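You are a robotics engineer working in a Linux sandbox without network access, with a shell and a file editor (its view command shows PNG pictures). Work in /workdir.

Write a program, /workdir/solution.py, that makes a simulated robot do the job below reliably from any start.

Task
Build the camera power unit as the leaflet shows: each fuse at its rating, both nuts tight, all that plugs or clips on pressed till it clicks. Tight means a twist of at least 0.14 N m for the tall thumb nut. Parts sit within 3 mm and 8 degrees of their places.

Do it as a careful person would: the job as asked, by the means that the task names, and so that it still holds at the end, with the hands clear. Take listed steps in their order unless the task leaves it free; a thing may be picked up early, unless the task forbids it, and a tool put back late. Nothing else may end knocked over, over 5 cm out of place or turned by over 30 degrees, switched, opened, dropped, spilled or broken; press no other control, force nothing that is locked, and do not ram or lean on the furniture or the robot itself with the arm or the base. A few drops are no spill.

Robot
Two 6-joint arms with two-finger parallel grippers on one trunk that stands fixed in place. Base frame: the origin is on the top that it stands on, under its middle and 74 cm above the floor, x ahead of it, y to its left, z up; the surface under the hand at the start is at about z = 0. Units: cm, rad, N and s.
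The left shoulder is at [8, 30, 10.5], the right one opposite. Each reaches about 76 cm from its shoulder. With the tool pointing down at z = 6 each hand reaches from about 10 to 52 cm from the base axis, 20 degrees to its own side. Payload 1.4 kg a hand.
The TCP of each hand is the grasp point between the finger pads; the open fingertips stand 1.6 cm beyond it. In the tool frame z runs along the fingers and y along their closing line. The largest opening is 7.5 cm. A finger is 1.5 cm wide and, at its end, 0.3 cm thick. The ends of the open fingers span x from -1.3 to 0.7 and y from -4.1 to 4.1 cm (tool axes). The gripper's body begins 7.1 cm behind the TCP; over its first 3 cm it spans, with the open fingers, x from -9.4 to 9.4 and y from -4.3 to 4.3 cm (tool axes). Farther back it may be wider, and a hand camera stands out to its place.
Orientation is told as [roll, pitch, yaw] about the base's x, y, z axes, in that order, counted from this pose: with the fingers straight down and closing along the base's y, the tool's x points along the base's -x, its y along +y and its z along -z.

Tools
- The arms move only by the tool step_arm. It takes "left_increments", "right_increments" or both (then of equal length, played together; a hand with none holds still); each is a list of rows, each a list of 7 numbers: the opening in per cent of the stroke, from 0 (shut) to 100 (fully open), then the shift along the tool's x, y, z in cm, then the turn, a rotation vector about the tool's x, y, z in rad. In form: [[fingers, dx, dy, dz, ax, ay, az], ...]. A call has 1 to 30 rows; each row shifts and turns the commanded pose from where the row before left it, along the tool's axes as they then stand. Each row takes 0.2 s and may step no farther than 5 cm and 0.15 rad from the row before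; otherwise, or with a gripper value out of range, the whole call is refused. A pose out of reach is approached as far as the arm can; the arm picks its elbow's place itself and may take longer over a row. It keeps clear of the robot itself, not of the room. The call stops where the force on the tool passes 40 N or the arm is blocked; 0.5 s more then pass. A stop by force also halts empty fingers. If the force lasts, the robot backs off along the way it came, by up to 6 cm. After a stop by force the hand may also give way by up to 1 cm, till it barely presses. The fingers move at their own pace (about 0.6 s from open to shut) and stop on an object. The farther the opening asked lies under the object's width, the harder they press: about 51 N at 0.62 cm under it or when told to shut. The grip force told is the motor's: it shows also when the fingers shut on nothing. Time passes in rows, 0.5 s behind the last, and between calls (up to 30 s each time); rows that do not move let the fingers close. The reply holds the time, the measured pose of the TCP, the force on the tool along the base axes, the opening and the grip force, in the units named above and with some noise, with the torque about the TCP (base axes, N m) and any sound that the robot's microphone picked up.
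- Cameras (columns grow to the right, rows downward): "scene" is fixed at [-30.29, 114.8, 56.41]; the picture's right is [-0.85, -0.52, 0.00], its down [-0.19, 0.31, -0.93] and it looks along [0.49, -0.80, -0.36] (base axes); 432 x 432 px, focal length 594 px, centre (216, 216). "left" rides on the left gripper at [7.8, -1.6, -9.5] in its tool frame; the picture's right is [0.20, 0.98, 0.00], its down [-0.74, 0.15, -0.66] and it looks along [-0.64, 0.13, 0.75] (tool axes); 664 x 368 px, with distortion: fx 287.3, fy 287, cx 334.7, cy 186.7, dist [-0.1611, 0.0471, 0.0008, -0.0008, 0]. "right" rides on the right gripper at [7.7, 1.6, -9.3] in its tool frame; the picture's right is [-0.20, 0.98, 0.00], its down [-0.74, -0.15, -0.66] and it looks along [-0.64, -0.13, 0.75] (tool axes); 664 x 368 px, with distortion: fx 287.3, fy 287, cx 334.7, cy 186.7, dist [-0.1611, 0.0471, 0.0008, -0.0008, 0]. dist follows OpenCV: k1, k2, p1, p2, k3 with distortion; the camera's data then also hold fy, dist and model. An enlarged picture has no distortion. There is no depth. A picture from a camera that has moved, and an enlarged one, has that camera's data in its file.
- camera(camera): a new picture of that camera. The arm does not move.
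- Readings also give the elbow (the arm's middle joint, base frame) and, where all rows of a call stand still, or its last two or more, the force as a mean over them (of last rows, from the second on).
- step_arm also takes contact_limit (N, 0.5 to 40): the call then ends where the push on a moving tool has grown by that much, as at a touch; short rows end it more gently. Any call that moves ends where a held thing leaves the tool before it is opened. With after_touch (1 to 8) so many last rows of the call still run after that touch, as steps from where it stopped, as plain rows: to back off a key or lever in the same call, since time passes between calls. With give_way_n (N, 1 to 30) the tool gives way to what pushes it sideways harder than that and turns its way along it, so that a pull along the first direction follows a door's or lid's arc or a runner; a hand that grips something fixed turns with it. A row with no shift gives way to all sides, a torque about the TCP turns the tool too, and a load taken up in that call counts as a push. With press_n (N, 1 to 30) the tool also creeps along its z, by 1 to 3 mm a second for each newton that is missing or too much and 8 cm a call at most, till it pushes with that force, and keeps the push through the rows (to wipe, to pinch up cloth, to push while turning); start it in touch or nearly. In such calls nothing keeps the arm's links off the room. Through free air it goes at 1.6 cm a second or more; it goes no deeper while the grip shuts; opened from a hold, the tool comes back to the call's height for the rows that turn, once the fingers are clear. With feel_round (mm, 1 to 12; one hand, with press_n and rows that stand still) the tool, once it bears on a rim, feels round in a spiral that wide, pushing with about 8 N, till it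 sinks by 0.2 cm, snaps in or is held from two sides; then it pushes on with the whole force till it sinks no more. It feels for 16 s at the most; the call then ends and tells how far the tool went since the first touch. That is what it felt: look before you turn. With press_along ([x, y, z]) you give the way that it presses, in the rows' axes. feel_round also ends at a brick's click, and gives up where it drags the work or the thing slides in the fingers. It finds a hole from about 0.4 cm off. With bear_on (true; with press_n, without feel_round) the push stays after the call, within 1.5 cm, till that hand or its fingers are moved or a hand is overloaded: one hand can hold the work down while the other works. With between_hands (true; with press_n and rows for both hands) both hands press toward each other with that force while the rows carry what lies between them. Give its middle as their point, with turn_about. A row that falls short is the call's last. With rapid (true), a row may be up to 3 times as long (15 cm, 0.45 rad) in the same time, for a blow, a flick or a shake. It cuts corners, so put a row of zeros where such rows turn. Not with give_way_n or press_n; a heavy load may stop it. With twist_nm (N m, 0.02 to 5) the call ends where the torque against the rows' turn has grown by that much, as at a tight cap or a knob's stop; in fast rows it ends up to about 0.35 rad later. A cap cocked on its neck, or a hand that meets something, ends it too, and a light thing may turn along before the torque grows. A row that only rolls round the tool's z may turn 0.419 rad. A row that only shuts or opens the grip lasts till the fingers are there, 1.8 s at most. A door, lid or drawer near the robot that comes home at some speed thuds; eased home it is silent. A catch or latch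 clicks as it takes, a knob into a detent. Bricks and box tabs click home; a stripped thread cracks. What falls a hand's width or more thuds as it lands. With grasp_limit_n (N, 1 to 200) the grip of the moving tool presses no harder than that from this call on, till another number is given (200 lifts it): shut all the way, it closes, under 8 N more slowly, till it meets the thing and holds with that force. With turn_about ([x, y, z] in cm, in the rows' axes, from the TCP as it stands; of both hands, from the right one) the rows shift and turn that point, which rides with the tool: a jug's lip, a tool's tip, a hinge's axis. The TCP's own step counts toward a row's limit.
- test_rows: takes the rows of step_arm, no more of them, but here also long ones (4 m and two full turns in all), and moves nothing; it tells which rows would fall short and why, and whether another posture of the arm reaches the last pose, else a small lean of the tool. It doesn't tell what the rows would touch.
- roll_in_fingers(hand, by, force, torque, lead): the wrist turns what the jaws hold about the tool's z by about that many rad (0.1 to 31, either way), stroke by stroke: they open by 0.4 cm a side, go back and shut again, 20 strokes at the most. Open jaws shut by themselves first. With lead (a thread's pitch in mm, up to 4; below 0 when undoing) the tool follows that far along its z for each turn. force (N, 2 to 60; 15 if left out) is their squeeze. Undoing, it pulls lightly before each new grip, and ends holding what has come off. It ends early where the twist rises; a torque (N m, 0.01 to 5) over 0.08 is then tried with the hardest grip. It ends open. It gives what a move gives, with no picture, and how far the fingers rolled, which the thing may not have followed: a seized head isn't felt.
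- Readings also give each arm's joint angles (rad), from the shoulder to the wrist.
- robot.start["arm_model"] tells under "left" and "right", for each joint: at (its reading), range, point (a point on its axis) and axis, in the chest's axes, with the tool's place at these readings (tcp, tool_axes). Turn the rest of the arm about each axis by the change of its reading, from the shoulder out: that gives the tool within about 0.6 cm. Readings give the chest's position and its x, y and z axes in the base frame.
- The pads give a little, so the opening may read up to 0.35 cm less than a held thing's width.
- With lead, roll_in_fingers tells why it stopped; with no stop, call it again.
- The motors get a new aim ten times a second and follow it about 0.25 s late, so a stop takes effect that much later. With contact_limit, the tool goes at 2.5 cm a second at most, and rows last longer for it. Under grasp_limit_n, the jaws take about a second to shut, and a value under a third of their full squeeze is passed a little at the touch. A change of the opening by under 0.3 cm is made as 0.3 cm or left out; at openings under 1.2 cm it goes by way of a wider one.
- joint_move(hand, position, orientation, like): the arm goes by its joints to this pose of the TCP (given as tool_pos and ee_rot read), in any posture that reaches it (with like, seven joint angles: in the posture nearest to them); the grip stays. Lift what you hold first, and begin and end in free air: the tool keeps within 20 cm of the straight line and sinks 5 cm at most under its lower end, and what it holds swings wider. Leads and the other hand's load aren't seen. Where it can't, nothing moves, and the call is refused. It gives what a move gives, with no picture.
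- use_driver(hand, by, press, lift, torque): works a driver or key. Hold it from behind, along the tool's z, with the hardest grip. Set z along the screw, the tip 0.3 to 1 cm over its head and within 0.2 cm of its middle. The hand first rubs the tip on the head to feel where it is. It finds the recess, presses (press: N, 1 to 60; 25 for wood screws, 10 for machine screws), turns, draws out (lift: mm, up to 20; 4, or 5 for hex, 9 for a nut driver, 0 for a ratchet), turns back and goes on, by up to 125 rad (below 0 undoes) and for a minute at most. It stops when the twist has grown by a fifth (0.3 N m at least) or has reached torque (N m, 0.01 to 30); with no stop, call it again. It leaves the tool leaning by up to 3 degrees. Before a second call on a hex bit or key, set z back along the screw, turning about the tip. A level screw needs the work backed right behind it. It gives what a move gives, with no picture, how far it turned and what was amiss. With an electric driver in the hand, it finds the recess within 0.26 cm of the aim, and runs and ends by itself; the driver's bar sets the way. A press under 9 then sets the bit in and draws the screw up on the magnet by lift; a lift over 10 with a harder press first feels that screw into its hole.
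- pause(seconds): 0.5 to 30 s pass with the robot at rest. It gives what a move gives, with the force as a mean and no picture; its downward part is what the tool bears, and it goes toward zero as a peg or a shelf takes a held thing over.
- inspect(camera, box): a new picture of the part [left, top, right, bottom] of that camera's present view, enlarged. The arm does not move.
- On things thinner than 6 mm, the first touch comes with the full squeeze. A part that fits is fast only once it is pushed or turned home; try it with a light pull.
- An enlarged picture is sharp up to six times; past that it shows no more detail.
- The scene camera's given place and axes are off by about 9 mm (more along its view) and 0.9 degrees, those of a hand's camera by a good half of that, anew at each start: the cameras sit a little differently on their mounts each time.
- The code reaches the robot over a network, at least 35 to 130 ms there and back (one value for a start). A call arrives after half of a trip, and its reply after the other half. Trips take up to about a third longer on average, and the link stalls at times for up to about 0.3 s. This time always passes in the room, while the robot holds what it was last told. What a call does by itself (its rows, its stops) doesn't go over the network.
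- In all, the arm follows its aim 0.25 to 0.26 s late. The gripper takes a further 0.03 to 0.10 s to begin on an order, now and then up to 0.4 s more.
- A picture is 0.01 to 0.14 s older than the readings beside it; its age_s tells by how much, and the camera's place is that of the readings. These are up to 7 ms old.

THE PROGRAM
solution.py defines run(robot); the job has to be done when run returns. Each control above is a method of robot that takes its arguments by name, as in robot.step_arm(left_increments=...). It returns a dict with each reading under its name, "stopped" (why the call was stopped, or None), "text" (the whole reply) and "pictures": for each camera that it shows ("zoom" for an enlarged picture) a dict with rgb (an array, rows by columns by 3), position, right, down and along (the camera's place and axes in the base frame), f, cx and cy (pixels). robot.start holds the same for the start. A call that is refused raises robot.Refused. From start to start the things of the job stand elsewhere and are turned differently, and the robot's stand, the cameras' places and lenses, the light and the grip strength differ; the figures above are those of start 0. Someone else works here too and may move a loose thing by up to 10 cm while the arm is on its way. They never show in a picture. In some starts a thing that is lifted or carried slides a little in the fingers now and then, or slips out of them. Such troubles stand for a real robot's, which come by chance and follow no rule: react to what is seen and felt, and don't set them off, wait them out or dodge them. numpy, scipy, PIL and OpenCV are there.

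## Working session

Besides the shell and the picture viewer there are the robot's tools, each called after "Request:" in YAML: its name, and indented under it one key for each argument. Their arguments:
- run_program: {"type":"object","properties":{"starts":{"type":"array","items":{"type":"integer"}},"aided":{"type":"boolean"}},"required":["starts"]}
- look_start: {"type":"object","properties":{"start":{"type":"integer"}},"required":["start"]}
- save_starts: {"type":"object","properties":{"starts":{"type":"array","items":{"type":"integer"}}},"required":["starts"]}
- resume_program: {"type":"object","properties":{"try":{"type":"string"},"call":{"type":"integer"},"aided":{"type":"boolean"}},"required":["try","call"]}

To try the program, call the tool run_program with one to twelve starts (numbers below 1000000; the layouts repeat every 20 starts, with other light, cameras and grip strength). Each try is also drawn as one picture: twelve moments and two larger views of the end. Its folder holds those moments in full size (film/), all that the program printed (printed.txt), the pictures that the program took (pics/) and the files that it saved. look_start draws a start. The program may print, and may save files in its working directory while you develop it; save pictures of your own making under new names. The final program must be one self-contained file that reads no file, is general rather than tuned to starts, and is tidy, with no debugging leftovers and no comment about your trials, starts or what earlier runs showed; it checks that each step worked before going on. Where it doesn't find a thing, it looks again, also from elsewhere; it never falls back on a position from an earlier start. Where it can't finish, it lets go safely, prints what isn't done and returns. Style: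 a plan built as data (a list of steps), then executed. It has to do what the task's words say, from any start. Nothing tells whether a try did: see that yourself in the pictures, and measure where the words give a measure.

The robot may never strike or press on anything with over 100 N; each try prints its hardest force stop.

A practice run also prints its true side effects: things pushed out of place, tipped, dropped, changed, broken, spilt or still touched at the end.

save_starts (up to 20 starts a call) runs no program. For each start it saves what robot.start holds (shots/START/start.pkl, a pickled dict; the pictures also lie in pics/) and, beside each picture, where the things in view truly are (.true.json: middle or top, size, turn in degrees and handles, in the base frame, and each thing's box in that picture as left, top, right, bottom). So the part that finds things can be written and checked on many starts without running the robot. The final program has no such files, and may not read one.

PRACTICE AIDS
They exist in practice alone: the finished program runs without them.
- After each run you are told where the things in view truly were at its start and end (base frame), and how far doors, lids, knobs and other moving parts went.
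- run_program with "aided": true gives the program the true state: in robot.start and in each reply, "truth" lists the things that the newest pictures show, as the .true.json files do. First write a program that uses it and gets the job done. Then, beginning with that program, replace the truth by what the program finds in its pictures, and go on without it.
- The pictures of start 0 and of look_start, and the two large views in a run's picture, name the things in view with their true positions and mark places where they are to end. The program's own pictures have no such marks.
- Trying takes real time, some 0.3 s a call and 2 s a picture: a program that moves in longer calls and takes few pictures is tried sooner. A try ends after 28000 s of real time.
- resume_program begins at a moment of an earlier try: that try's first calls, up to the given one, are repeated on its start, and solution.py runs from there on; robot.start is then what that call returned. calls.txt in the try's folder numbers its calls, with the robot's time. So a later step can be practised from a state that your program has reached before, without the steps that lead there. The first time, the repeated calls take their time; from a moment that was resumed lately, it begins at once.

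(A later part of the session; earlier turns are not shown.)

```bash
cd /workdir && cat src/f_move.py src/g_scene.py
```

```text
UPPER_LINK, FORE_LINK, WRIST_LINK = (Body([prism(WHITE, rect(w, w), -3.5, length + 3.5)])
                                     for w, length in ((8, UPPER_ARM), (8, FOREARM), (8, WRIST)))


class Arm:
    """One arm with its hand and camera. Poses are true ones, in the frame of the bench."""

    def __init__(self, robot, scene, side):
        self.robot, self.scene, self.side, self.other = robot, scene, side, None
        start = robot.start
        model = start["arm_model"][side]
        self.foot = shift(np.array(start["chest position"]) + np.array(model["point"][0]) * (1, 1, 0))
        ranges = np.array(model["range"])[[0, 1, 3, 4, 5, 6]] - np.array([0, 0, 0, 0, math.pi / 2, 0])[:, None]
        ranges[0] = -2.3, 2.3
        self.low, self.high = ranges.T
        self.take(start)
        self.aim, self.opening, self.load, self.drift = forward(self.q)[0], 100.0, None, EYE
        self.lens = {key: start["pictures"][side][key] for key in ("f", "fy", "cx", "cy", "dist")}
        mount = inv(self.foot @ self.aim) @ camera_pose(start["pictures"][side])
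        self.linkage = Linkage(shift(-31, -3, 0) @ self.foot, mount)
        slopes = np.stack(np.meshgrid(np.arange(-60, 60), np.arange(-30, 30), [40]), -1).reshape(-1, 3) / 40
        past_hand = np.isinf(hand(STROKE, False).cast(mount[:3, 3], unit(slopes) @ mount[:3, :3].T)[0])
        past_hand &= (np.abs(slopes[:, 0]) < 1.28) & (np.abs(slopes[:, 1]) < 0.68)
        self.window = cv2.erode(np.uint8(past_hand).reshape(60, 120), np.ones((7, 7))) > 0
        pixels = start["pictures"][side]["rgb"].reshape(-1, 3) + 1.0
        self.white = np.median(unit(pixels[pixels.min(1) > np.percentile(pixels.min(1), 80)]), 0)

    # ---- state

    def take(self, reply):
        read = pose(tool_turn(*reply[self.side + "_ee_rot"]), reply[self.side + "_tool_pos"])
        self.q, self.gap = backward(inv(self.foot) @ read), reply[self.side + "_finger_gap"]
        self.reply = reply
        return reply

    @property
    def tool(self):
        return self.drift @ self.linkage.tools(self.q)

    @property
    def camera(self):
        return self.tool @ self.linkage.mount()

    def hand_solid(self, with_camera=True):
        return hand(round(max(self.gap, 0), 1), with_camera), self.tool

    def solids(self):
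        joints = self.linkage.shape(self.q)[1]
        links = [(link, pose(turn_onto(Z, unit(b - a)), a))
                 for link, a, b in zip((UPPER_LINK, FORE_LINK, WRIST_LINK), joints[1:], joints[2:])]
        return [self.hand_solid(), *links] + ([(self.load.body, self.tool @ self.load.at)] if self.load else [])

    # ---- where it can be

    def reaches(self, q, margin=0.06):
        return ((q > self.low + margin) & (q < self.high - margin)).all(-1)

    def link_points(self, joints):
        share = np.linspace(0.2, 1, 5)[:, None]
        return np.concatenate([joints[:, None, 2] * (1 - share) + joints[:, None, 3] * share, joints[:, None, 4]], 1)

    def free(self, q, room=2.0):
        """For many joint angles: whether the arm and its load are well clear of everything there."""
        ok, relief = self.reaches(q, 0.02), self.scene.relief()
        tools, joints = self.linkage.shape(q[ok])
        points, levels = hand_points(self.opening / 100 * STROKE if self.load is None else self.gap), np.maximum(HAND_LEVELS + 2, 6)
        if self.load:
            points = np.vstack([points, apply(self.load.at, self.load.points)])
            levels = np.r_[levels, np.full(len(self.load.points), 6)]
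        points, links = carried(tools, points), self.link_points(joints)
        clear = relief.clear(points, levels) & relief.clear(links, -1) & (points[..., 2].min(1) > self.scene.unknown)
        for body, at in self.other.solids():
            for some, margin in ((points[:, ::3], room), (links, room + 4)):
                if clear.any():
                    gap = body.clearance(apply(inv(at), some[clear].reshape(-1, 3)), margin)
                    clear[clear] = gap.reshape(clear.sum(), -1).min(1) >= margin
        ok[ok] = clear
        return ok

    def stride(self, a, b):
        """Roughly how far the hand goes from one posture to another."""
        return np.linalg.norm((b - a) * (36, 34, 34, 26, 20, 13), axis=-1)

    def route(self, goal, room):
        """Postures that lead to the goal on straight, free lines."""
        def open_way(a, b):
            return self.free(np.linspace(a, b, int(self.stride(a, b) / 1.2) + 3)[1:], room).all()

        start = np.clip(self.q, self.low + 0.03, self.high - 0.03)
        if open_way(start, goal):
            return [goal]
        for width in (0.15, 0.3, 0.6):
            lift = RANDOM.uniform(0, 1.5 * width, (40, 1, 1)) * (0, -1, 0, 0, 0, 0)
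            share = RANDOM.uniform(0, 0.5, (40, 1, 1)) * np.array([[1], [-1]]) + [[0], [1]]
            vias = start + (goal - start) * share + lift + RANDOM.normal(0, width / 2, (40, 1, 6))
            vias = np.clip(vias, self.low + 0.08, self.high - 0.08)
            vias = vias[self.free(vias.reshape(-1, 6), room).reshape(-1, 2).all(1)]
            for a, b in sorted(vias, key=lambda v: self.stride(start, v[0]) + self.stride(*v) + self.stride(v[1], goal)):
                if open_way(start, a) and open_way(a, b) and open_way(b, goal):
                    return [a, b, goal]
        raise Trouble(f"no free way for the {self.side} arm")

    # ---- moving

    def command(self, aims, **options):
        """Lead the motors' aim through these poses. True if nothing stopped them."""
        for first in range(0, len(aims), 30):
            chain = [self.aim, *aims[first:first + 30]]
            rows = [[self.opening, *map(float, step_between(a, b))] for a, b in zip(chain, chain[1:])]
            reply = self.take(self.robot.step_arm(**{self.side + "_increments": rows}, **options))
            if reply["stopped"] or "out of reach" in reply["text"]:
                self.aim = forward(self.q)[0]
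                return False
            self.aim = chain[-1]
        return True

    def travel(self, goal, room=2.0, pace=1.0):
        """Go through free air to these joint angles."""
        postures, here = [], backward(self.aim)
        for via in self.route(goal, room):
            fine = forward(np.linspace(here, via, 12))[0]
            most = np.max([np.abs(small_steps(np.linalg.inv(fine[:-1]) @ fine[1:])).max(0)], 0) * 11
            count = int(max(norm(most[:3]) / 4.2, norm(most[3:]) / 0.135, np.abs(via - here).max() / 0.15) / pace) + 1
            shares = np.r_[np.arange(1, count), count - 0.3, count] / count
            postures += list(here + (via - here) * shares[:, None])
            here = via
        self.drift = EYE
        if not self.command(forward(np.array(postures))[0]):
            raise Trouble(f"the {self.side} arm was stopped on its way: {self.reply['stopped']}")
        self.aim = nudged(self.aim, 0.2 * step_between(self.aim, forward(self.q)[0]))

    def slide(self, target, pace=2.0, **options):
        """Move the tool straight by what it lacks to the target, pace cm a row."""
        lack = forward(self.linkage.joints(inv(self.drift) @ target))[0]
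        read = forward(self.q)[0]
        end = pose(lack[:3, :3] @ read[:3, :3].T @ self.aim[:3, :3], self.aim[:3, 3] + lack[:3, 3] - read[:3, 3])
        step = step_between(self.aim, end)
        return self.command(between(self.aim, end, int(max(norm(step[:3]) / pace, norm(step[3:]) / 0.1)) + 1), **options)

    def open_to(self, gap, **options):
        self.opening = float(np.clip(gap / STROKE * 100, 0, 100))
        return self.command([self.aim], **options)

    # ---- looking

    def vantages(self, targets, near, far, count=3000):
        """Free postures that look down on some of the targets; their cameras and which targets each one sees."""
        rise, bearing = np.arcsin(RANDOM.uniform(0.55, 1, count)), RANDOM.uniform(0, 2 * math.pi, count)
        toward = -np.c_[np.cos(rise) * np.cos(bearing), np.cos(rise) * np.sin(bearing), np.sin(rise)]
        ray = unit(np.c_[RANDOM.uniform(-0.45, 0.45, count), RANDOM.uniform(-0.45, -0.15, count), np.ones(count)])

        def frames(z, hint):
            x = unit(np.cross(hint, z))
            return np.stack([x, np.cross(z, x), z], -1)

        turns = frames(toward, RANDOM.normal(size=(count, 3))) @ frames(ray, Y).transpose(0, 2, 1)
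        aimed = targets[RANDOM.integers(len(targets), size=count)]
        cameras = poses(turns, aimed - toward * RANDOM.uniform(near, far, (count, 1)))
        q = self.linkage.joints(cameras @ inv(self.linkage.mount()))
        keep = self.reaches(q, 0.1)
        keep[keep] = self.free(q[keep], 3.0)
        return q[keep], cameras[keep], self.sees(cameras[keep], targets)

    def sees(self, cameras, targets):
        local = carried(np.linalg.inv(cameras), targets)
        cells = np.clip(local[..., :2] / np.maximum(local[..., 2:], 1e-3) * 40 + (60, 30), 0, (119, 59)).astype(int)
        seen = self.window[cells[..., 1], cells[..., 0]] & (local[..., 2] < 34)
        camera, target = np.nonzero(seen)
        seen[seen] = self.scene.relief().in_sight(cameras[camera, :3, 3], targets[target] + 0.3 * Z)
        return seen

    def look(self, target=None, radius=None):
        """The whole picture, or an enlarged one of a ball round the target."""
        if target is None:
            picture = self.robot.camera(camera=self.side)["pictures"][self.side]
        else:
            lens = self.lens
            matrix = np.array([[lens["f"], 0, lens["cx"]], [0, lens["fy"], lens["cy"]], [0, 0, 1]])
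            local = apply(inv(self.camera), target)
            ball = local + radius * np.vstack([np.eye(3), -np.eye(3)])
            pixels = cv2.projectPoints(ball, np.zeros(3), np.zeros(3), matrix, np.array(lens["dist"], float))[0][:, 0]
            half = np.array([332, 184]) * np.clip(np.ptp(pixels, axis=0).max() / 368, 1 / 6, 1)
            middle = np.clip(pixels.mean(0), half, (664, 368) - half)
            box = [int(x) for x in np.r_[middle - half, middle + half]]
            picture = self.robot.inspect(camera=self.side, box=box)["pictures"]["zoom"]
        self.q = backward(inv(self.foot) @ camera_pose(picture) @ inv(self.linkage.given_mount))
        view = View(picture, self.camera, self.white.mean() / self.white)
        view.arm, view.q, view.own = self, self.q, [self.hand_solid(False), *self.other.solids()]
        return view

    def expose(self, view):
        """Bring a view to the brightness of the models, and learn the camera's colour cast from what is grey."""
        pixels = RANDOM.uniform(0, view.size - 1, (500, 2))
        pixels = pixels[view.holds(pixels)]
        _, normal, colour, which = cast([(BENCH, EYE), (TABLE, EYE), (SCENERY, EYE), *self.scene.solids(), *view.own],
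                                        view.eye, view.rays(pixels))
        seen, known = view.colours(pixels) + 1, (which >= 0) & (which < 2) & (normal[:, 2] > 0.9)
        grey = known & (np.ptp(colour, axis=1) < 6) & (colour[:, 0] > 150) & (seen.max(1) < 250)
        if grey.sum() > 40:
            tint = np.median(seen[grey] / seen[grey].mean(1, keepdims=True), 0) ** 0.5
            self.white, view.rgb = self.white * tint, view.rgb / np.float32(tint)
        if known.sum() > 20:
            view.rgb *= np.float32(np.percentile(colour[known].sum(1) / seen[known].sum(1), 40))

    def anchor(self, view, spread=None):
        """Find the bench in a view, and so where its camera truly stands. True if it was found."""
        self.expose(view)
        spread = self.linkage.camera_spread(view.q) * 4 if spread is None else spread
        found = fit([view], BENCH, EYE, spread, [(TABLE, EYE), *self.scene.solids()], 500)
        view.found = found
        if found.support < 0.22 or found.count < 80:
            return False
        view.moved(inv(found.at))
        self.linkage.saw_bench(view.q, view.at, found.spread)
        self.drift = view.at @ inv(self.linkage.tools(view.q) @ self.linkage.mount())
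        return True

    def find_fingers(self):
        """See where the camera sits with respect to the fingers."""
        view = self.look(apply(self.tool, -0.5 * Z), 3.2)
        self.expose(view)
        body, mount = Body(finger_pieces(self.gap, FINGER[:3])), self.linkage.mount()
        view.at, view.own, to_tool = mount, [], adjoint(mount)
        spread = to_tool @ self.linkage.spread[18:, 18:] @ to_tool.T * 2 + self.linkage.PLAY
        found = max((fit([view], body, EYE, spread) for _ in range(3)), key=lambda f: f.support)
        view.found = found
        if found.support > 0.3:
            self.linkage.saw_fingers(inv(found.at) @ mount, found.spread)
        return view
# ======================================================================== what is known of the scene

GROUND = [(BENCH, EYE), (TABLE, EYE)]
YAWS = np.array([rot(Z * yaw) for yaw in np.arange(36) * math.pi / 18])
SURE = 0.85


class Part:
    """One of the things of the job; at is None while it is lost or in a hand."""

    def __init__(self, name, kind):
        self.name, self.kind, self.body = name, kind, kind.body
        self.at, self.seated, self.in_hand = None, False, False

    @property
    def middle(self):
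        return apply(self.at, self.body.middle)


class Scene:
    def __init__(self, parts):
        self.parts, self.scenery, self.reliefs = parts, [(SCENERY, EYE)], {}
        self.fixed = Relief([(BENCH, EYE), (SCENERY, EYE)])
        self.unknown = 7.0

    def solids(self, without=None):
        return [(part.body, part.at) for part in self.parts if part.at is not None and part is not without]

    def relief(self, without=None):
        solids = self.solids(without)
        key = b"".join(at.tobytes() for _, at in solids)
        if key not in self.reliefs:
            self.reliefs = dict(list(self.reliefs.items())[-2:] + [(key, Relief(solids, self.fixed))])
        return self.reliefs[key]

    def hovering(self, part, at, relief):
        """How far a part at this pose is over what could bear it."""
        points = apply(at, part.kind.points)
        return float((points[:, 2] - relief.height(points)).min())

    def recognise(self, part, views, place, reach, seeds=()):
        """The poses that a part near this place may have, each with its merit, the best first."""
        kind, body, relief = part.kind, part.body, self.relief(part)
        clues = [Clues(view, body, place, reach, GROUND + self.solids(part)) for view in views]
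        held = [at for at in kind.holders if norm((apply(at, body.middle) - place)[:2]) < reach + 0.5]
        turns = np.vstack([(YAWS[:, None] @ kind.rests).reshape(-1, 3, 3), TILTS[::1 + 4 * (len(kind.alike) > 2)]])
        found = []
        for merit, at in guesses(clues, body, turns, place, reach, relief, [*held, *seeds], kind.alike):
            if not any(self.same(kind, at, other, 0.4, 0.25) for other in held):
                ups = (kind.alike[:, None, :3, :3] @ kind.rests[:, 2, :, None]).reshape(-1, 3)
                merit -= 0.08 * ((ups @ at[2, :3]).max() < 0.985) + 0.15 * np.clip(abs(self.hovering(part, at, relief)) - 0.3, 0, 1)
            found.append((merit, at))
        return sorted(found, key=lambda f: -f[0])

    @staticmethod
    def same(kind, a, b, along, about):
        """Whether two poses of a part differ by no more than that, as far as its shape tells."""
        turns = np.einsum("kij,ij->k", (a @ kind.alike)[:, :3, :3], b[:3, :3])
        slack = about + (math.pi / 24 if len(kind.alike) > 2 else 0)
        return turns.max() > 1 + 2 * math.cos(slack) and norm(apply(a, kind.body.middle) - apply(b, kind.body.middle)) < along

    def oddities(self, view):
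        """At half a view's size: its colours, where the ground shows, where that looks odd, and its odd edges."""
        pixels = np.stack(np.meshgrid(*(np.arange(0, n - 1, 2) + 0.5 for n in view.size)), -1)
        shape, seen = pixels.shape[:2], view.colours(pixels, 0.6)
        reach, normal, colour, which = cast(GROUND + self.solids() + self.scenery + view.own, view.eye, view.rays(pixels.reshape(-1, 2)))
        look = np.float32(np.c_[colour / 60, normal, np.log(np.minimum(reach, 99)) * 5]).reshape(*shape, -1)
        expected = (cv2.morphologyEx(look, cv2.MORPH_GRADIENT, np.ones((3, 3))).max(2) > 0.4)
        ground = ((which >= 0) & (which < 2) & view.holds(pixels.reshape(-1, 2))).reshape(shape)
        usual = cv2.dilate(paint_likeness(seen, colour.reshape(*shape, 3)), np.ones((3, 3)))
        change = np.linalg.norm(cv2.morphologyEx(seen, cv2.MORPH_GRADIENT, np.ones((3, 3))), axis=2) / (30 + np.linalg.norm(seen, axis=2))
        sharp = np.clip(change / 0.15 - 0.6, 0, 1) * (cv2.dilate(np.uint8(expected), np.ones((3, 3))) == 0)
        return seen, cv2.erode(np.uint8(ground), np.ones((3, 3))), 1 - usual, sharp

    def candidates(self, part, views, oddities, count):
        """Places where the views show something of a part's colours that is not known yet."""
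        cell, body, look = 0.3, part.body, looks(part.body)
        grid = np.stack(np.meshgrid(np.arange(-34, 28, cell), np.arange(-54, 54, cell), [0.0]), -1)[:, :, 0]
        ground = cv2.erode(self.fixed.height(grid), np.ones((5, 5)))
        grid[..., 2] = np.minimum(ground, WALL_TOP) + 0.6 * np.min(body.high - body.low)
        paints = [paint for i, paint in enumerate(look.paints) if (look.paint[SIGHTLINES[:, 2] > 0] == i).mean() > 0.1]
        total, weight = np.zeros(grid.shape[:2]), np.full(grid.shape[:2], 0.5)
        for view, (seen, shown, odd, sharp) in zip(views, oddities):
            like = np.max([paint_likeness(seen, paint) for paint in paints], 0)
            evidence = like * odd + 0.5 * sharp * cv2.dilate(like, np.ones((3, 3)))
            pixels = np.float32(view.project(grid) / 2 - 0.25)
            shown = cv2.remap(shown, pixels, None, cv2.INTER_NEAREST) * (np.linalg.norm(grid - view.eye, axis=2) < 48)
            total += shown * cv2.remap(np.float32(evidence), pixels, None, cv2.INTER_LINEAR)
            weight += shown
        score = cv2.GaussianBlur(total / weight * (ground < 4), (0, 0), 0.4 * body.radius / cell)
        for other in self.parts:
            if other.at is not None:
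                near = np.linalg.norm(grid - other.middle, axis=2) < other.body.radius + 1
                score[near] *= other.body.clearance(apply(inv(other.at), grid[near])) > 0.15
        peaks = (score == cv2.dilate(score, np.ones((5, 5)))) & (score > max(0.3 * score.max(), 0.02))
        return grid[peaks][np.argsort(-score[peaks])[:count]]

    def best_views(self, views, place, radius, count=3):
        """Those of the views that show a place best."""
        ball, rated = place + 0.7 * radius * spiral(16) * (1, 1, 0.3), []
        for view in views:
            reach = cast(self.scenery + view.own + [(BENCH, EYE)], view.eye, unit(ball - view.eye))[0]
            shown = view.holds(view.project(ball)) & (reach > norm(place - view.eye) - radius - 0.5)
            if shown.mean() > 0.55:
                rated.append((shown.mean() ** 2 * view.f / norm(place - view.eye), view))
        return [view for _, view in sorted(rated, key=lambda r: -r[0])[:count]]

    def find(self, views):
        """Look for all lost parts in these views."""
        oddities = None
        for part in self.parts:
            if part.at is not None or part.in_hand:
                continue
            oddities = oddities or [self.oddities(view) for view in views]
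            best, reach = (SURE, None, None), 0.6 + 0.35 * part.body.radius
            for place in self.candidates(part, views, oddities, 4):
                some = self.best_views(views, place, part.body.radius)
                if some:
                    merit, at = self.recognise(part, some, place, reach)[0]
                    note(part.name, place, len(some), round(merit, 2))
                    best = max(best, (merit, at, some), key=lambda f: f[0])
            if best[1] is not None:
                spread = spread_of(best[1], 0.1, 0.05, part.body.middle)
                part.at, oddities = fit(best[2], part.body, best[1], spread, GROUND + self.solids()).at, None


def note(*things):
    print(*things)


def find_bench(arm):
    """Find the chassis, from postures that are safe wherever it stands."""
    inward = -np.sign(arm.foot[1, 3])
    turns = np.array([rot((x, y, z)) for x in (-0.1, 0, 0.1) for y in (-0.1, 0, 0.1) for z in (-0.15, 0, 0.15)])
    for x, y, yaw in ((23, 16, 0.7), (20, 15, 0.4), (26, 17, 1.0), (19, 18, 0.8)):
        goal = backward(inv(arm.foot) @ pose(tool_turn(0, -0.1, inward * yaw), (x, -inward * y, 17)))
        if not arm.command(forward(np.linspace(backward(arm.aim), goal, 12)[1:])[0]):
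            continue
        view = arm.look()
        arm.expose(view)
        clues = [Clues(view, CHASSIS, CHASSIS.middle, 11, [])]
        merit, guess = guesses(clues, CHASSIS, turns, CHASSIS.middle, 11, Relief([]))[0]
        view.moved(inv(guess))
        arm.expose(view)
        spread = spread_of(EYE, (0.45, 0.45, 0.9), 0.035, CHASSIS.middle, turn_onto(Z, unit(view.eye)))
        found = max((fit([view], BENCH, EYE, spread, [(TABLE, EYE)], 500) for _ in range(4)), key=lambda f: f.support)
        note("bench", arm.side, merit, guess[:3, 3], found.support, step_between(EYE, found.at))
        if found.support > 0.25:
            arm.linkage.foot = shift(-guess[0, 3], -guess[1, 3], 0) @ arm.linkage.foot
            arm.linkage.saw_bench(view.q, view.moved(inv(found.at)).at, found.spread)
            return view
    raise Trouble("the chassis was not found")


def all_parts():
    """The things of the job, those first that are the hardest to mistake."""
    kinds = [("fuse guard", GUARD), ("battery", BATTERY), ("relay", RELAY), *[("terminal block", TERMINAL)] * 4,
             *[("thumb nut", NUT)] * 2, ("supply module", MODULE), ("tamper contact", TAMPER), ("buzzer", BUZZER),
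             *[(f"{amps} A fuse", FUSES[amps]) for amps in (3, 5, 10)], ("battery clip", CLIP), ("2 A fuse", FUSES[2])]
    return [Part(name, kind) for name, kind in kinds]
```

```bash
cd /workdir && cat dev/tools.py dev/t_collect.py dev/t_find.py dev/build.py dev/sol.py; ls runs runs/012*
```

```text
from sol import *
def campose(c):
    u,_,v=np.linalg.svd(np.c_[c['right'],c['down'],c['along']]);return pose(u@v,c['position'])
def draw(view,items,scene=(),scale=1,count=1500):
    im=np.clip(view.rgb,0,255).astype('u1')
    im=cv2.resize(im,None,fx=scale,fy=scale,interpolation=cv2.INTER_CUBIC)
    for i,(body,at) in enumerate(items):
        e=Edges(view,body,at,list(scene)+[x for j,x in enumerate(items) if j!=i],count)
        for p in (e.pixels+0.5)*scale-0.5:
            u,v=np.rint(p).astype(int)
            if 0<=v<im.shape[0] and 0<=u<im.shape[1]: im[v,u]=(255,0,255)
            if scale>=2: im[v:v+2,u:u+2]=(255,0,255)
    return im[::-1,::-1].copy()
def sheet(ims,out='/workdir/v/a.png',cols=3,labels=None,scale=1):
    if scale!=1: ims=[cv2.resize(i,None,fx=scale,fy=scale,interpolation=cv2.INTER_AREA) for i in ims]
    h=max(i.shape[0] for i in ims);w=max(i.shape[1] for i in ims)
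    W=np.zeros((h*((len(ims)+cols-1)//cols),w*cols,3),'u1')
    for j,i in enumerate(ims):
        y,x=j//cols*h,j%cols*w
        W[y:y+i.shape[0],x:x+i.shape[1]]=i
        if labels: cv2.putText(W,str(labels[j]),(x+3,y+14),0,0.45,(255,255,0))
    cv2.imwrite(out,W[...,::-1])
def calibrate(make,P,obs,free=None,iters=4,prior=0.3,count=700,wide=(2.5,1.5,1,0.7),verbose=True):
    """obs: list of dict(view, at, spread, scene). Joint fit of the model's numbers and the poses."""
    P=dict(P);P0=dict(P);free=free or list(P)
    for it in range(iters):
        body=make(P)
        dE=[]
        for k in free:
            b2=make({**P,k:P[k]+1e-3})
            dE.append((np.array([(q.corners[a],q.corners[b]) for p,q in zip(body.pieces,b2.pieces) for a,b,_,_ in p.edges])-body.ends)/1e-3)
        dE=np.array(dE);G=[]
        for o in obs:
            f=fit([o['view']],body,o['at'],o['spread'],o.get('scene',()));o['at']=f.at;o['support']=f.support
            o['spread']=spread_of(f.at,0.05,0.005,body.middle)
            e=Edges(o['view'],body,f.at,o.get('scene',()),count)
            if len(e.points)<10 or f.support<0.12: continue
            d=dE[:,e.edge];d=d[:,:,0]*(1-e.share[:,None])+d[:,:,1]*e.share[:,None]
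            G.append((o,np.c_[(d*e.gradient).sum(2).T,e.jacobian],*e.search(1)))
        n=len(free);x=np.zeros(n+6*len(G));off=np.array([P[k]-P0[k] for k in free])
        for w in (wide if it<iters-1 else (1,0.7,0.6,0.6)):
          for _ in range(2):
            H=np.zeros((len(x),len(x)));g=np.zeros(len(x));H[:n,:n]=np.eye(n)/prior**2;g[:n]=-(off+x[:n])/prior**2;rs=[]
            for i,(o,Jm,rating,place) in enumerate(G):
                ix=np.r_[:n,n+6*i:n+6*i+6]
                miss=place-(Jm@x[ix])[:,None];near=rating*np.exp(-miss**2/2/w**2);t=near.sum(1);wt=t/(t+.15)
                r=(near*miss).sum(1)/(t+1e-9)
                H[np.ix_(ix,ix)]+=(Jm.T*wt)@Jm;g[ix]+=Jm.T@(wt*r);rs.append(np.sqrt((wt*r*r).sum()/wt.sum()))
                H[ix[n:],ix[n:]]+=1
            x+=np.linalg.solve(H,g)
        for i,k in enumerate(free): P[k]+=x[i]
        for i,(o,*_) in enumerate(G): o['at']=nudged(o['at'],x[n+6*i:n+6*i+6])
        if verbose: print('iter',it,'rms',np.mean(rs).round(3),'support',np.round([o['support'] for o in obs],2))
    sd=np.sqrt(np.diag(np.linalg.inv(H)))[:n]
    if verbose: print('  '.join(f'{k}={P[k]:.3f}({s*1000:.0f})' for k,s in zip(free,sd)))
    return P
def loadpic(f):
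    c=json.load(open(f[:-4]+'.json'));c['rgb']=cv2.imread(f)[...,::-1].copy();return c
def calibrate2(make,P,groups,free=None,iters=4,prior=0.1,count=700,wide=(2.5,1.5,1,0.7),pose_sd=(1,1,1,.2,.2,.2),pace=1):
    """groups: list of dict(at, obs=[dict(view,arg,scene)]); one pose per group; make(P,arg)."""
    P=dict(P);P0=dict(P);free=free or list(P)
    for g in groups: g['at0']=g['at']
    for it in range(iters):
        cache={};G=[];last=it>=iters-2
        for gi,g in enumerate(groups):
          for o in g['obs']:
            a=o.get('arg')
            if a not in cache:
                body=make(P,a);dE=[]
                for k in free:
                    b2=make({**P,k:P[k]+1e-3},a)
                    dE.append((np.array([(q.corners[i],q.corners[j]) for p,q in zip(body.pieces,b2.pieces) for i,j,_,_ in p.edges])-body.ends)/1e-3)
                cache[a]=body,np.array(dE)
            body,dE=cache[a]
            e=Edges(o['view'],body,g['at'],o.get('scene',()),count)
            if len(e.points)<10: continue
            d=dE[:,e.edge];d=d[:,:,0]*(1-e.share[:,None])+d[:,:,1]*e.share[:,None]
            G.append((gi,np.c_[(d*e.gradient).sum(2).T,e.jacobian],*e.search(1 if last else pace)))
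        n=len(free);x=np.zeros(n+6*len(groups));off=np.r_[[P[k]-P0[k] for k in free],np.concatenate([step_between(g['at0'],g['at']) for g in groups])]
        pr=1/np.r_[np.full(n,prior),np.concatenate([g.get('sd',pose_sd) for g in groups])]**2
        for w in (wide if not last else (1.5,1,0.7,0.6)):
          for _ in range(2):
            H=np.diag(pr);gr=-(off+x)*pr;rs=[];su=[]
            for i,Jm,rating,place in G:
                ix=np.r_[:n,n+6*i:n+6*i+6]
                miss=place-(Jm@x[ix])[:,None];near=rating*np.exp(-miss**2/2/w**2);t=near.sum(1);wt=t/(t+.15)/(w/0.6)**2*0.3
                r=(near*miss).sum(1)/(t+1e-9)
                H[np.ix_(ix,ix)]+=(Jm.T*wt)@Jm;gr[ix]+=Jm.T@(wt*r);rs.append(np.sqrt((wt*r*r).sum()/(wt.sum()+1e-9)));su.append((rating*np.exp(-miss**2/2)).max(1).mean())
            x+=np.linalg.solve(H,gr)
        for i,k in enumerate(free): P[k]+=x[i]
        for i,g in enumerate(groups): g['at']=nudged(g['at'],x[n+6*i:n+6*i+6])
    print('rms',np.mean(rs).round(3),'support',np.round(su,2))
    sd=np.sqrt(np.diag(np.linalg.inv(H)))[:n]
    print('  '.join(f'{k}={P[k]:.3f}({s*1000:.0f})' for k,s in zip(free,sd)))
    return P
class NS:
    def __init__(s,P): s.__dict__.update(P)
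def unpack(d):
    v=View.__new__(View);v.own=[];v.__dict__.update(d);v.rgb=d['rgb'].astype(np.float32)/0.8
    v.valid=np.unpackbits(d['valid'])[:v.rgb.shape[0]*v.rgb.shape[1]].reshape(v.rgb.shape[:2]);return v
def loadviews(run,start="*"):
    D=pickle.load(open(glob.glob(f'/workdir/runs/{run:03d}_start{start}/views.pkl')[0],'rb'));return [unpack(d) for d in D['V']],D
import glob
def topdown(v,x0,x1,y0,y1,z,s=30,grid=1):
    xs=np.arange(x1,x0,-1/s);ys=np.arange(y1,y0,-1/s)
    P=np.stack([*np.meshgrid(xs,ys,indexing='ij'),np.full((len(xs),len(ys)),z)],-1)
    px=v.project(P);im=np.clip(v.colours(px)*0.85,0,255).astype('u1').copy()
    im[v.holds(px.reshape(-1,2)).reshape(im.shape[:2])==0]=0
    for x in np.arange(np.ceil(x0),x1,grid):
        r=min(int((x1-x)*s),im.shape[0]-1);im[r,::4]=(255,255,0);cv2.putText(im,f'{x:g}',(0,r),0,0.35,(255,0,255))
    for y in np.arange(np.ceil(y0),y1,grid):
        c=int((y1-y)*s);im[::4,min(c,im.shape[1]-1)]=(255,255,0);cv2.putText(im,f'{y:g}',(c,im.shape[0]-3),0,0.35,(255,0,255))
    return im
def crop(v,c,r,s=300,im=None):
    p=v.project(c);h=r*v.f/norm(v.eye-c)
    M=np.array([[-s/2/h,0,s/2+p[0]*s/2/h],[0,-s/2/h,s/2+p[1]*s/2/h]])
    return cv2.warpAffine(np.clip(v.rgb*0.9,0,255).astype('u1') if im is None else im,M,(s,s),flags=cv2.INTER_CUBIC)
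import pickle,time
np.set_printoptions(precision=3,suppress=True,linewidth=200)
def pack(v,tag):
    d={k:x for k,x in v.__dict__.items() if k not in('arm','own','found','rgb','valid')}
    d.update(side=v.arm.side,gap=v.arm.gap,tag=tag,rgb=np.clip(v.rgb*0.8,0,255).astype('u1'),valid=np.packbits(v.valid),other=(v.arm.other.q,v.arm.other.gap))
    return d
def run(robot):
    scene=Scene();L,R=Arm(robot,scene,'left'),Arm(robot,scene,'right');L.other,R.other=R,L
    V=[];t0=time.time();truth={}
    def note(r):
        for t in r.get('truth',[]): truth[(t['name'],tuple(t['centre']))]=t
    note(robot.start)
    cam=robot.camera
    class Rb:
        def __getattr__(s,k): return getattr(robot,k)
        def camera(s,**k):
            r=robot.camera(**k);note(r);return r
    L.robot=R.robot=Rb()
    try:
      for a in (L,R):
        v=find_bench(a);V.append(pack(v,'bench'));print(a.side,v.found.support,v.found.count,a.linkage.foot[:3,3],time.time()-t0)
      base=L.linkage.foot@inv(L.foot);scene.fixed.add(TRUNK,base)
      park={a.side:a.q.copy() for a in (L,R)}
      for a in (L,R):
        o=a.other;q=park[o.side].copy();q[0]=-0.3*np.sign(q[0]);q[1]-=0.3;o.travel(q)
        seen=[]
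        for i in range(6):
            q,c,s=a.vantages(np.array([[-3.,3,2]]),20,28);q=q[s[:,0]]
            seen.append(a.q);m=np.min([a.stride(q,x) for x in seen],0).clip(0,30)-0.4*a.stride(q,a.q)
            a.travel(q[m.argmax()]);v=a.look();b=a.camera;ok=a.anchor(v);V.append(pack(v,'cal'))
            print(a.side,len(q),ok,round(v.found.support,2),v.found.count,step_between(b,v.at),'lag',step_between(a.aim,forward(a.q)[0]),round(time.time()-t0))
            if i in(3,5):
                v=a.find_fingers();V.append(pack(v,'fingers'));print('fingers',v.found.support,step_between(EYE,v.found.at))
        print(a.linkage.errors)
      cx=np.mean([inv(nudged(a.linkage.foot,a.linkage.errors[:6])@inv(a.foot))[:3,3] for a in (L,R)],0);print('chassis',cx)
      cx=np.array([min((26.5,31.5,36.5),key=lambda x:abs(x-cx[0])),min((-2,3,8),key=lambda x:abs(x-cx[1])),0])
      class Th: pass
      for a in (L,R):
        o=a.other;q=park[o.side].copy();q[0]=-0.3*np.sign(q[0]);q[1]-=0.3;o.travel(q)
        sg=1 if a is L else -1
        for p in ((-2,sg*24,1),(10,sg*24,1),(-15,sg*14,0),(8,sg*38,0)):
            q,c,s=a.vantages(np.array([p],float),22,28);q=q[s[:,0]&(a.linkage.tools(q)[:,2,3]>11)]
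            if len(q)==0: continue
            a.travel(q[a.stride(q,a.q).argmin()]);v=a.look();b=a.camera;ok=a.anchor(v);V.append(pack(v,'wide'));print(ok,round(v.found.support,2),v.found.count,step_between(b,v.at))
            scene.things=[]
            for (n,c),t in truth.items():
                if n in('orange t-shirt','blue job board','power unit chassis','power unit leaflet'): continue
                th=Th();th.name=n;th.size=t['size'];w=max(t['size']);th.body=Body([prism(DARK,ring(w/2,n=8),0,t['foot_top_z'][1]) if w<6 else prism(DARK,rect(t['size'][0],max(t['size'][1],2.9)),0,t['foot_top_z'][1])])
                th.at=pose(rot(Z*math.radians(t['yaw'])),(np.array(c)-cx)*(1,1,0));th.c=np.array(c)-cx;th.t=t;scene.things.append(th)
        for p in ([(-3.5,y,1.4) for y in (20.5,30)]+[(9.5,17,1.5)] if a is L else [(-1,-20,1.4),(-1,-29,1.4)])+[(5.8,sg*5+5.7,2.2),(5,-4,2.2),(-5,-3,2.6)]:
            p=np.array(p,float);dirs=[]
            for i in range(2):
                q,c,s=a.vantages(p[None],15,20,5000);q,c=q[s[:,0]],c[s[:,0]]
                if len(q)==0: break
                d=unit(c[:,:3,3]-p);m=-0.01*a.stride(q,a.q)+(np.min([np.arccos((d@x).clip(-1,1)) for x in dirs],0) if dirs else d[:,2])
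                k=m.argmax();dirs.append(d[k]);a.travel(q[k]);v=a.look();b=a.camera;ok=a.anchor(v);V.append(pack(v,'wide'));print(ok,round(v.found.support,2),v.found.count,step_between(b,v.at))
                v=a.look(p,5 if abs(p[1])>15 else 2.5);a.expose(v);V.append(pack(v,'holder'))
        for th in list(scene.things):
            left=any(k in th.name for k in('module','nut','blade','terminal'))
            if left!=(a is L): continue
            r=max(th.size)*0.62+0.3;dirs=[];top=th.c*(1,1,0)+Z*th.t['foot_top_z'][1]
            for i in range(NV if 'blade' not in th.name else 1):
                q,c,s=a.vantages(top[None],13+r,19+r,5000);q,c=q[s[:,0]],c[s[:,0]]
                if len(q)==0: print('no view',th.name);break
                d=unit(c[:,:3,3]-th.c);m=-0.01*a.stride(q,a.q)+(np.min([np.arccos((d@x).clip(-1,1)) for x in dirs],0) if dirs else -0.5*d[:,2])
                k=m.argmax();dirs.append(d[k])
                try: a.travel(q[k])
                except Trouble as e: print(e);continue
                v=a.look(th.c,r);a.expose(v);d=pack(v,th.name);d['truth']=th.t;d['c']=th.c;V.append(d)
            print(th.name,round(time.time()-t0),a.reply['time_s'])
      for a in (L,R):
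        o=a.other;sg=1 if a is L else -1
        for rl,pt in ((0,-1.3),(1.5,-1.3),(-1.5,-1.3),(0,-0.2)):
            q=park[o.side].copy();q[0]=-0.3*np.sign(q[0]);q[1]-=0.3;o.travel(q)
            T=pose(tool_turn(0,pt,-sg*0.9)@rot(Z*rl),base[:3,3]+(30,sg*1,16));q=a.linkage.joints(T)
            if not a.free(q[None])[0]: print('no hand pose',q);continue
            a.travel(q);p=apply(a.tool,(0,0,-8.));dirs=[]
            for i in range(2):
                q,c,s=o.vantages(p[None],20,28,12000);q,c=q[s[:,0]],c[s[:,0]]
                if len(q)==0: print('no hand view');break
                d=unit(c[:,:3,3]-p);m=-0.002*o.stride(q,o.q)+(np.min([np.arccos((d@x).clip(-1,1)) for x in dirs],0) if dirs else np.abs(d@a.tool[:3,:2]).max(1))
                k=m.argmax();dirs.append(d[k])
                try: o.travel(q[k])
                except Trouble as e: print(e);continue
                v=o.look(p,12);V.append(pack(v,'hand'));V[-1]['tool']=a.tool
    finally:
      pickle.dump(dict(V=V,truth=truth,link={a.side:a.linkage.__dict__ for a in (L,R)}),open('views.pkl','wb'))
NV=3
from tools import *
V,D=loadviews(12)
L={}
for s,d in D['link'].items():
    L[s]=Linkage.__new__(Linkage);L[s].__dict__.update(d)
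for v in V:
    o='left' if v.side=='right' else 'right'
    v.own=[(hand(round(v.gap,1),False),v.at@inv(L[v.side].mount())),(hand(7.5),L[o].tools(v.other[0]))]
W=[v for v in V if v.tag=='wide'];W=W[:4]+W[16:20]+[v for v in V if v.tag=='cal'][::3]
t=time.time();sc=Scene(all_parts());sc.scenery.append((TRUNK,shift(-36.5,-3,0)));sc.fixed.add(*sc.scenery[-1])
sc.find(W);print(time.time()-t)
for p in sc.parts: print(p.name,None if p.at is None else (p.middle,p.at[2,:3]))
print({(v.tag,tuple(v.c.round(1).tolist())) for v in V if hasattr(v,'c')})
for v in V[:2]:
    for k in range(3):
        import copy;w=copy.copy(v);e=pose(rot(RANDOM.normal(0,.05,3)),RANDOM.uniform(-5,5,3)*(1,1,.2));w.moved(e)
        turns = np.array([rot((x, y, z)) for x in (-0.1, 0, 0.1) for y in (-0.1, 0, 0.1) for z in (-0.15, 0, 0.15)])
        t=time.time();g=guesses([Clues(w,CHASSIS,CHASSIS.middle,11,[])],CHASSIS,turns,CHASSIS.middle,11,Relief([]));print(g[0][0],step_between(e,g[0][1]),time.time()-t)
import glob,sys
def source(skip=()):
    return '\n\n'.join(open(f).read() for f in sorted(glob.glob('/workdir/src/*.py')) if not any(s in f for s in skip))
if __name__=='__main__':
    extra=''.join('\n\n'+open(f).read() for f in sys.argv[1:])
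    open('/workdir/solution.py','w').write(source()+extra)
import glob as _g
for _f in sorted(_g.glob('/workdir/src/*.py')):
    exec(compile(open(_f).read(),_f,'exec'),globals())
import pickle,json,sys,time
np.set_printoptions(precision=3,suppress=True,linewidth=200)
runs:
002_start4
003_start4
004_start4
005_start4
006_start4
007_start4
008_start4
009_start4
010_start4
011_start4
012_start0
012_start7

runs/012_start0:
calls.txt
film
film.png
pics
printed.txt
solution.py
views.pkl

runs/012_start7:
calls.txt
film
film.png
pics
printed.txt
solution.py
views.pkl
```

```bash
cd /workdir && ls shots/0 shots/0/pics 2>/dev/null | head -30; python3 - <<'E'
import json,glob
for f in sorted(glob.glob('shots/0/**/*.true.json',recursive=True)):
    d=json.load(open(f)); print(f)
    for t in (d if isinstance(d,list) else d.get('things',d)): print('  ',{k:v for k,v in t.items() if k!='box'})
    break
E
```

```text
shots/0:
pics
start.pkl

shots/0/pics:
000_left.json
000_left.png
000_left.true.json
000_right.json
000_right.png
000_right.true.json
000_scene.json
000_scene.png
000_scene.true.json
shots/0/pics/000_left.true.json
   {'name': 'supply module', 'centre': [46.3, 36.8, 2.3], 'size': [11.9, 5.1, 2.8], 'yaw': 122.0, 'tilt': 0, 'foot_top_z': [0.9, 3.7]}
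   {'name': 'standby block battery', 'centre': [45.5, -12.0, 3.5], 'size': [4.3, 9.7, 5.2], 'yaw': -90.0, 'tilt': 0, 'foot_top_z': [0.9, 6.1]}
   {'name': 'purple blade fuse', 'centre': [36.0, 31.0, 1.9], 'size': [1.9, 0.6, 1.9], 'yaw': -90.0, 'tilt': 0, 'foot_top_z': [1.0, 2.9]}
   {'name': 'terminal block', 'centre': [20.1, 19.7, 0.6], 'size': [1.6, 1.2, 2.3], 'yaw': -124.0, 'tilt': 90, 'foot_top_z': [0.0, 1.3]}
   {'name': 'red blade fuse', 'centre': [32.3, 50.0, 0.3], 'size': [1.9, 0.6, 1.9], 'yaw': -19.0, 'tilt': 88, 'foot_top_z': [0.0, 0.6]}
   {'name': 'terminal block', 'centre': [24.3, 16.5, 1.2], 'size': [1.6, 1.2, 2.3], 'yaw': -94.0, 'tilt': 180, 'foot_top_z': [0.0, 2.3]}
   {'name': 'grey blade fuse', 'centre': [34.1, 24.6, 1.2], 'size': [1.9, 0.6, 1.9], 'yaw': -95.0, 'tilt': 88, 'foot_top_z': [0.9, 1.5]}
   {'name': 'terminal block', 'centre': [20.6, 32.9, 0.6], 'size': [1.6, 1.2, 2.3], 'yaw': -81.0, 'tilt': 90, 'foot_top_z': [0.0, 1.3]}
   {'name': 'orange blade fuse', 'centre': [33.4, 38.0, 1.2], 'size': [1.9, 0.6, 1.9], 'yaw': 143.0, 'tilt': 88, 'foot_top_z': [0.9, 1.5]}
   {'name': 'terminal block', 'centre': [30.0, 26.5, 2.2], 'size': [1.6, 1.2, 2.3], 'yaw': -90.0, 'tilt': 0, 'foot_top_z': [1.0, 3.3]}
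   {'name': 'fuse guard', 'centre': [31.0, -14.4, 1.6], 'size': [13.0, 1.5, 2.9], 'yaw': -90.0, 'tilt': 90, 'foot_top_z': [0.9, 2.4]}
   {'name': 'plug-in relay', 'centre': [49.5, 3.3, 2.0], 'size': [2.2, 2.8, 4.0], 'yaw': -52.0, 'tilt': 90, 'foot_top_z': [0.9, 3.1]}
   {'name': 'round buzzer', 'centre': [42.8, -22.7, 1.9], 'size': [2.1, 2.1, 2.0], 'yaw': 136.0, 'tilt': 0, 'foot_top_z': [0.9, 2.9]}
   {'name': 'tamper contact', 'centre': [28.6, -27.0, 1.5], 'size': [2.8, 1.2, 2.3], 'yaw': 114.0, 'tilt': 90, 'foot_top_z': [0.9, 2.1]}
   {'name': 'tall thumb nut', 'centre': [48.8, 21.6, 1.8], 'size': [2.2, 2.2, 3.9], 'yaw': -82.0, 'tilt': 80, 'foot_top_z': [0.4, 3.3]}
   {'name': 'tall thumb nut', 'centre': [43.0, 25.0, 2.9], 'size': [2.2, 2.2, 3.9], 'yaw': -90.0, 'tilt': 0, 'foot_top_z': [0.9, 4.8]}
```

View /workdir/runs/012_start7/film.png

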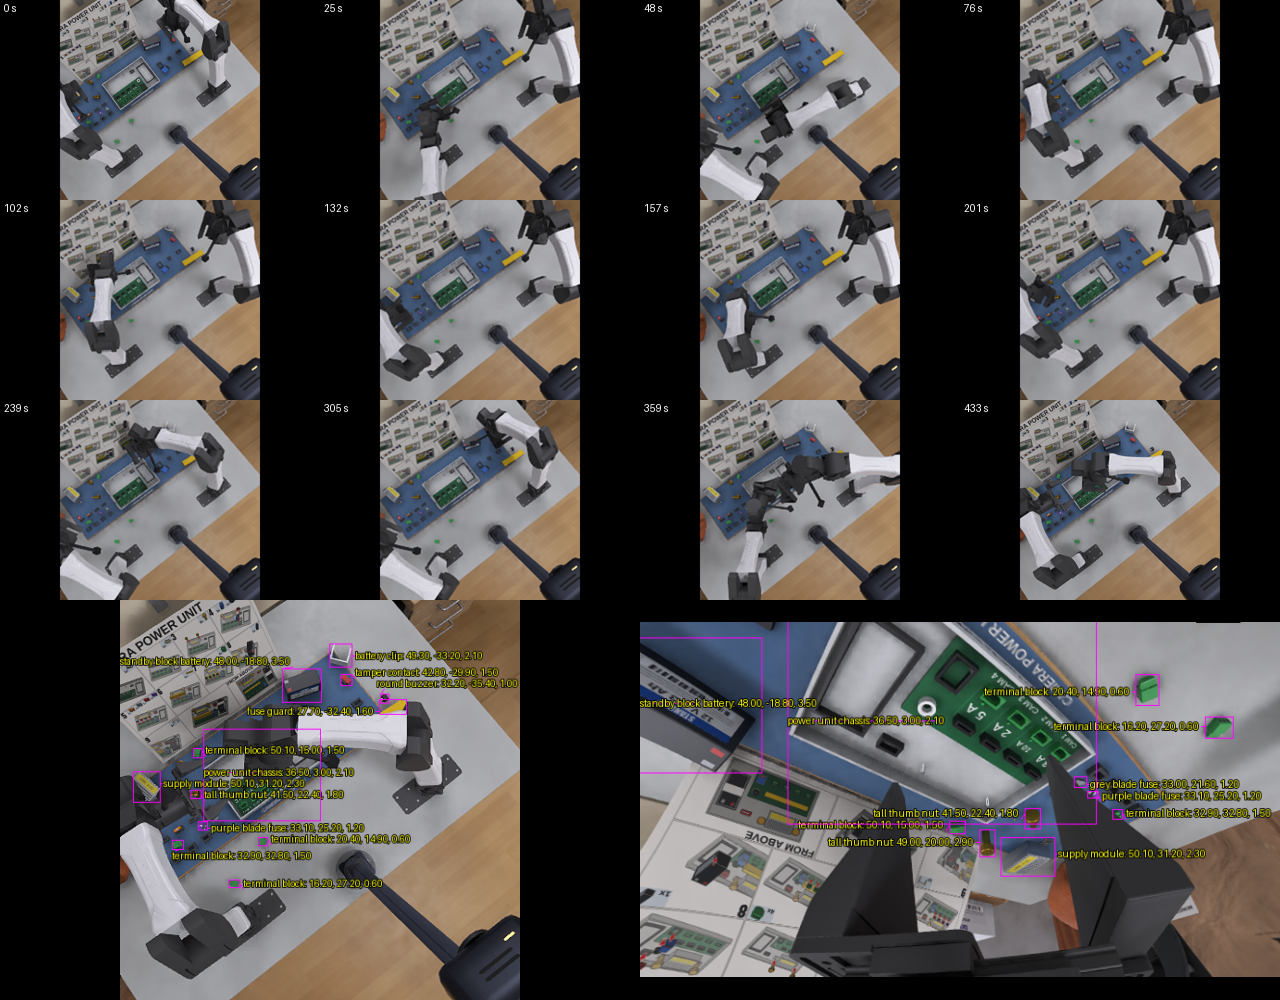

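```bash
cd /workdir
python3 - <<'E'
import pickle
d=pickle.load(open('shots/0/start.pkl','rb'))
print(d.keys()); print(d['arm_model']['left']['range'])
E
cat runs/012_start7/printed.txt | head -60; tail -5 runs/012_start7/calls.txt; rm -f dev/obs0.pkl
```

```text
dict_keys(['stopped', 'text', 'time_s', 'left_tool_pos', 'left_ee_rot', 'left_ft_force', 'left_ft_torque', 'left_finger_gap', 'left_gripper_force', 'left_joint angles', 'left_elbow', 'right_tool_pos', 'right_ee_rot', 'right_ft_force', 'right_ft_torque', 'right_finger_gap', 'right_gripper_force', 'right_joint angles', 'right_elbow', 'chest position', 'chest axes', 'pictures', 'arm_model'])
[[-2.58309, 3.01942], [-1.53589, 2.05949], [0.0, 0.0], [0.03491, 3.05433], [-1.53589, 1.53589], [0.03491, 3.10669], [-2.05949, 2.05949]]
left 0.34058675523372434 847 [-29.349  26.928  10.49 ] 3.3513128757476807
right 0.2979810708923392 1082 [-30.634 -35.087  10.49 ] 8.92007851600647
left 552 True 0.41 1010 [ 0.137  0.023 -0.542  0.01  -0.023 -0.009] lag [-0.038 -0.062 -0.122  0.    -0.006  0.004] 14
left 538 True 0.41 1034 [ 1.046 -0.056 -0.354 -0.005 -0.    -0.012] lag [-0.006 -0.012 -0.11  -0.006 -0.    -0.004] 18
left 553 True 0.37 891 [-0.026  0.072 -0.148  0.001  0.    -0.001] lag [-0.08  -0.077 -0.145  0.001  0.004 -0.   ] 21
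left 561 True 0.41 935 [ 0.046  0.046 -0.027  0.003 -0.004  0.003] lag [-0.049  0.    -0.202 -0.     0.003 -0.   ] 23
fingers 0.33780595647828077 [-0.18  -0.085  0.169 -0.     0.015 -0.002]
left 594 True 0.47 1161 [-0.124  0.15   0.112  0.003  0.004  0.008] lag [ 0.073  0.128 -0.098 -0.     0.003 -0.006] 26
left 577 True 0.38 1007 [-0.064  0.283  0.122  0.005  0.    -0.002] lag [ 0.029 -0.095 -0.09  -0.002 -0.006 -0.009] 30
fingers 0.3930197051263561 [-0.048 -0.01   0.028 -0.002  0.006 -0.001]
[-1.479 -0.059  0.128 -0.001 -0.011  0.022  0.     0.018  0.001 -0.024  0.005  0.034  0.    -0.006  0.003  0.003  0.001  0.022  0.435 -0.178 -1.181 -0.014 -0.006 -0.   ]
right 439 True 0.47 1049 [ 0.428 -0.162  0.205  0.016 -0.013  0.001] lag [-0.005 -0.025 -0.042  0.007 -0.002  0.006] 36
right 459 True 0.41 990 [-0.017 -0.47  -0.2   -0.005  0.006  0.004] lag [-0.004 -0.096 -0.001  0.004  0.002 -0.005] 38
right 458 True 0.39 923 [-0.129  0.114  0.183  0.009 -0.    -0.007] lag [ 0.139 -0.18   0.02  -0.001 -0.004  0.01 ] 42
right 433 True 0.37 1121 [ 0.156  0.054  0.057  0.005  0.002 -0.002] lag [-0.026  0.024  0.033 -0.001  0.005  0.004] 44
fingers 0.3990262455827891 [-0.254 -0.028  0.197  0.003  0.011  0.005]
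right 425 True 0.43 1079 [ 0.128  0.21   0.186  0.005 -0.    -0.007] lag [-0.117  0.096 -0.042  0.004  0.001 -0.006] 47
right 438 True 0.42 1070 [-0.001  0.08   0.136  0.003 -0.    -0.003] lag [ 0.225  0.146  0.069  0.004 -0.002 -0.009] 50
fingers 0.38494164961590277 [-0.106 -0.011  0.034  0.001  0.007  0.003]
[ 0.023  2.016  0.188  0.002 -0.012  0.028  0.     0.026 -0.004 -0.002 -0.023  0.039  0.     0.    -0.002  0.013  0.008  0.013 -0.536 -0.267 -0.498 -0.003  0.005  0.01 ]
chassis [36.631  3.094 -0.562]
True 0.41 393 [ 0.325  0.052 -0.607 -0.008  0.002 -0.005]
True 0.42 207 [ 0.102  0.148 -0.555  0.002 -0.005  0.003]
True 0.42 1102 [ 0.003  0.079  0.17   0.001 -0.004  0.002]
True 0.46 581 [ 0.39  -0.117 -0.097 -0.006 -0.004 -0.008]
True 0.44 814 [ 0.386 -0.036 -0.061 -0.006 -0.008 -0.005]
True 0.49 460 [-0.042  0.222 -0.138  0.02  -0.002 -0.003]
True 0.38 320 [ 0.069 -0.024  0.179 -0.     0.001  0.004]
False 0.63 30 [0. 0. 0. 0. 0. 0.]
True 0.4 263 [-0.205 -0.175 -0.009 -0.004  0.008  0.004]
True 0.46 1029 [-0.217 -0.192 -0.112  0.     0.     0.001]
False 0.19 379 [0. 0. 0. 0. 0. 0.]
True 0.35 910 [ 0.215 -0.279 -0.083  0.004 -0.002  0.008]
True 0.35 890 [ 0.106 -0.142  0.431 -0.002  0.001  0.004]
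True 0.32 871 [-0.145  0.098  0.319 -0.001 -0.001  0.   ]
True 0.39 1227 [ 0.004 -0.069  0.298  0.    -0.003 -0.003]
True 0.41 990 [0.063 0.043 0.174 0.003 0.    0.002]
supply module 114 126.8
purple blade fuse 117 129.4
terminal block 125 139.4
red blade fuse 127 140.8
terminal block 137 153.2
grey blade fuse 139 155.4
terminal block 148 165.4
orange blade fuse 151 169.2
terminal block 162 181.1
tall thumb nut 172 193.2
tall thumb nut 179 201.4
True 0.32 219 [ 0.386  0.311  0.382  0.003 -0.006  0.003]
True 0.49 796 [-0.187 -0.076 -0.022  0.002  0.001 -0.001]
True 0.47 194 [-0.118  0.273 -0.556  0.002 -0.009 -0.003]
True 0.61 114 [-0.294  0.119 -0.323 -0.003  0.003  0.001]
True 0.34 762 [ 0.087  0.028  0.022  0.009 -0.002  0.006]
True 0.49 187 [-0.24   0.176 -0.103  0.005 -0.008 -0.001]
True 0.42 792 [-0.015  0.062  0.026  0.004 -0.001 -0.   ]
True 0.39 1031 [-0.065  0.049  0.288 -0.001  0.005  0.001]
True 0.4 914 [-0.026  0.163  0.12   0.003  0.     0.007]
True 0.42 916 [-0.145 -0.083 -0.029  0.003 -0.001 -0.001]
True 0.52 858 [ 0.062  0.012  0.082 -0.004 -0.001  0.002]
True 0.45 957 [-0.012  0.037  0.092 -0.001  0.001  0.002]
248 425.9 s step_arm
249 428.8 s step_arm
250 428.9 s inspect
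251 432.6 s step_arm
252 432.7 s inspect
```

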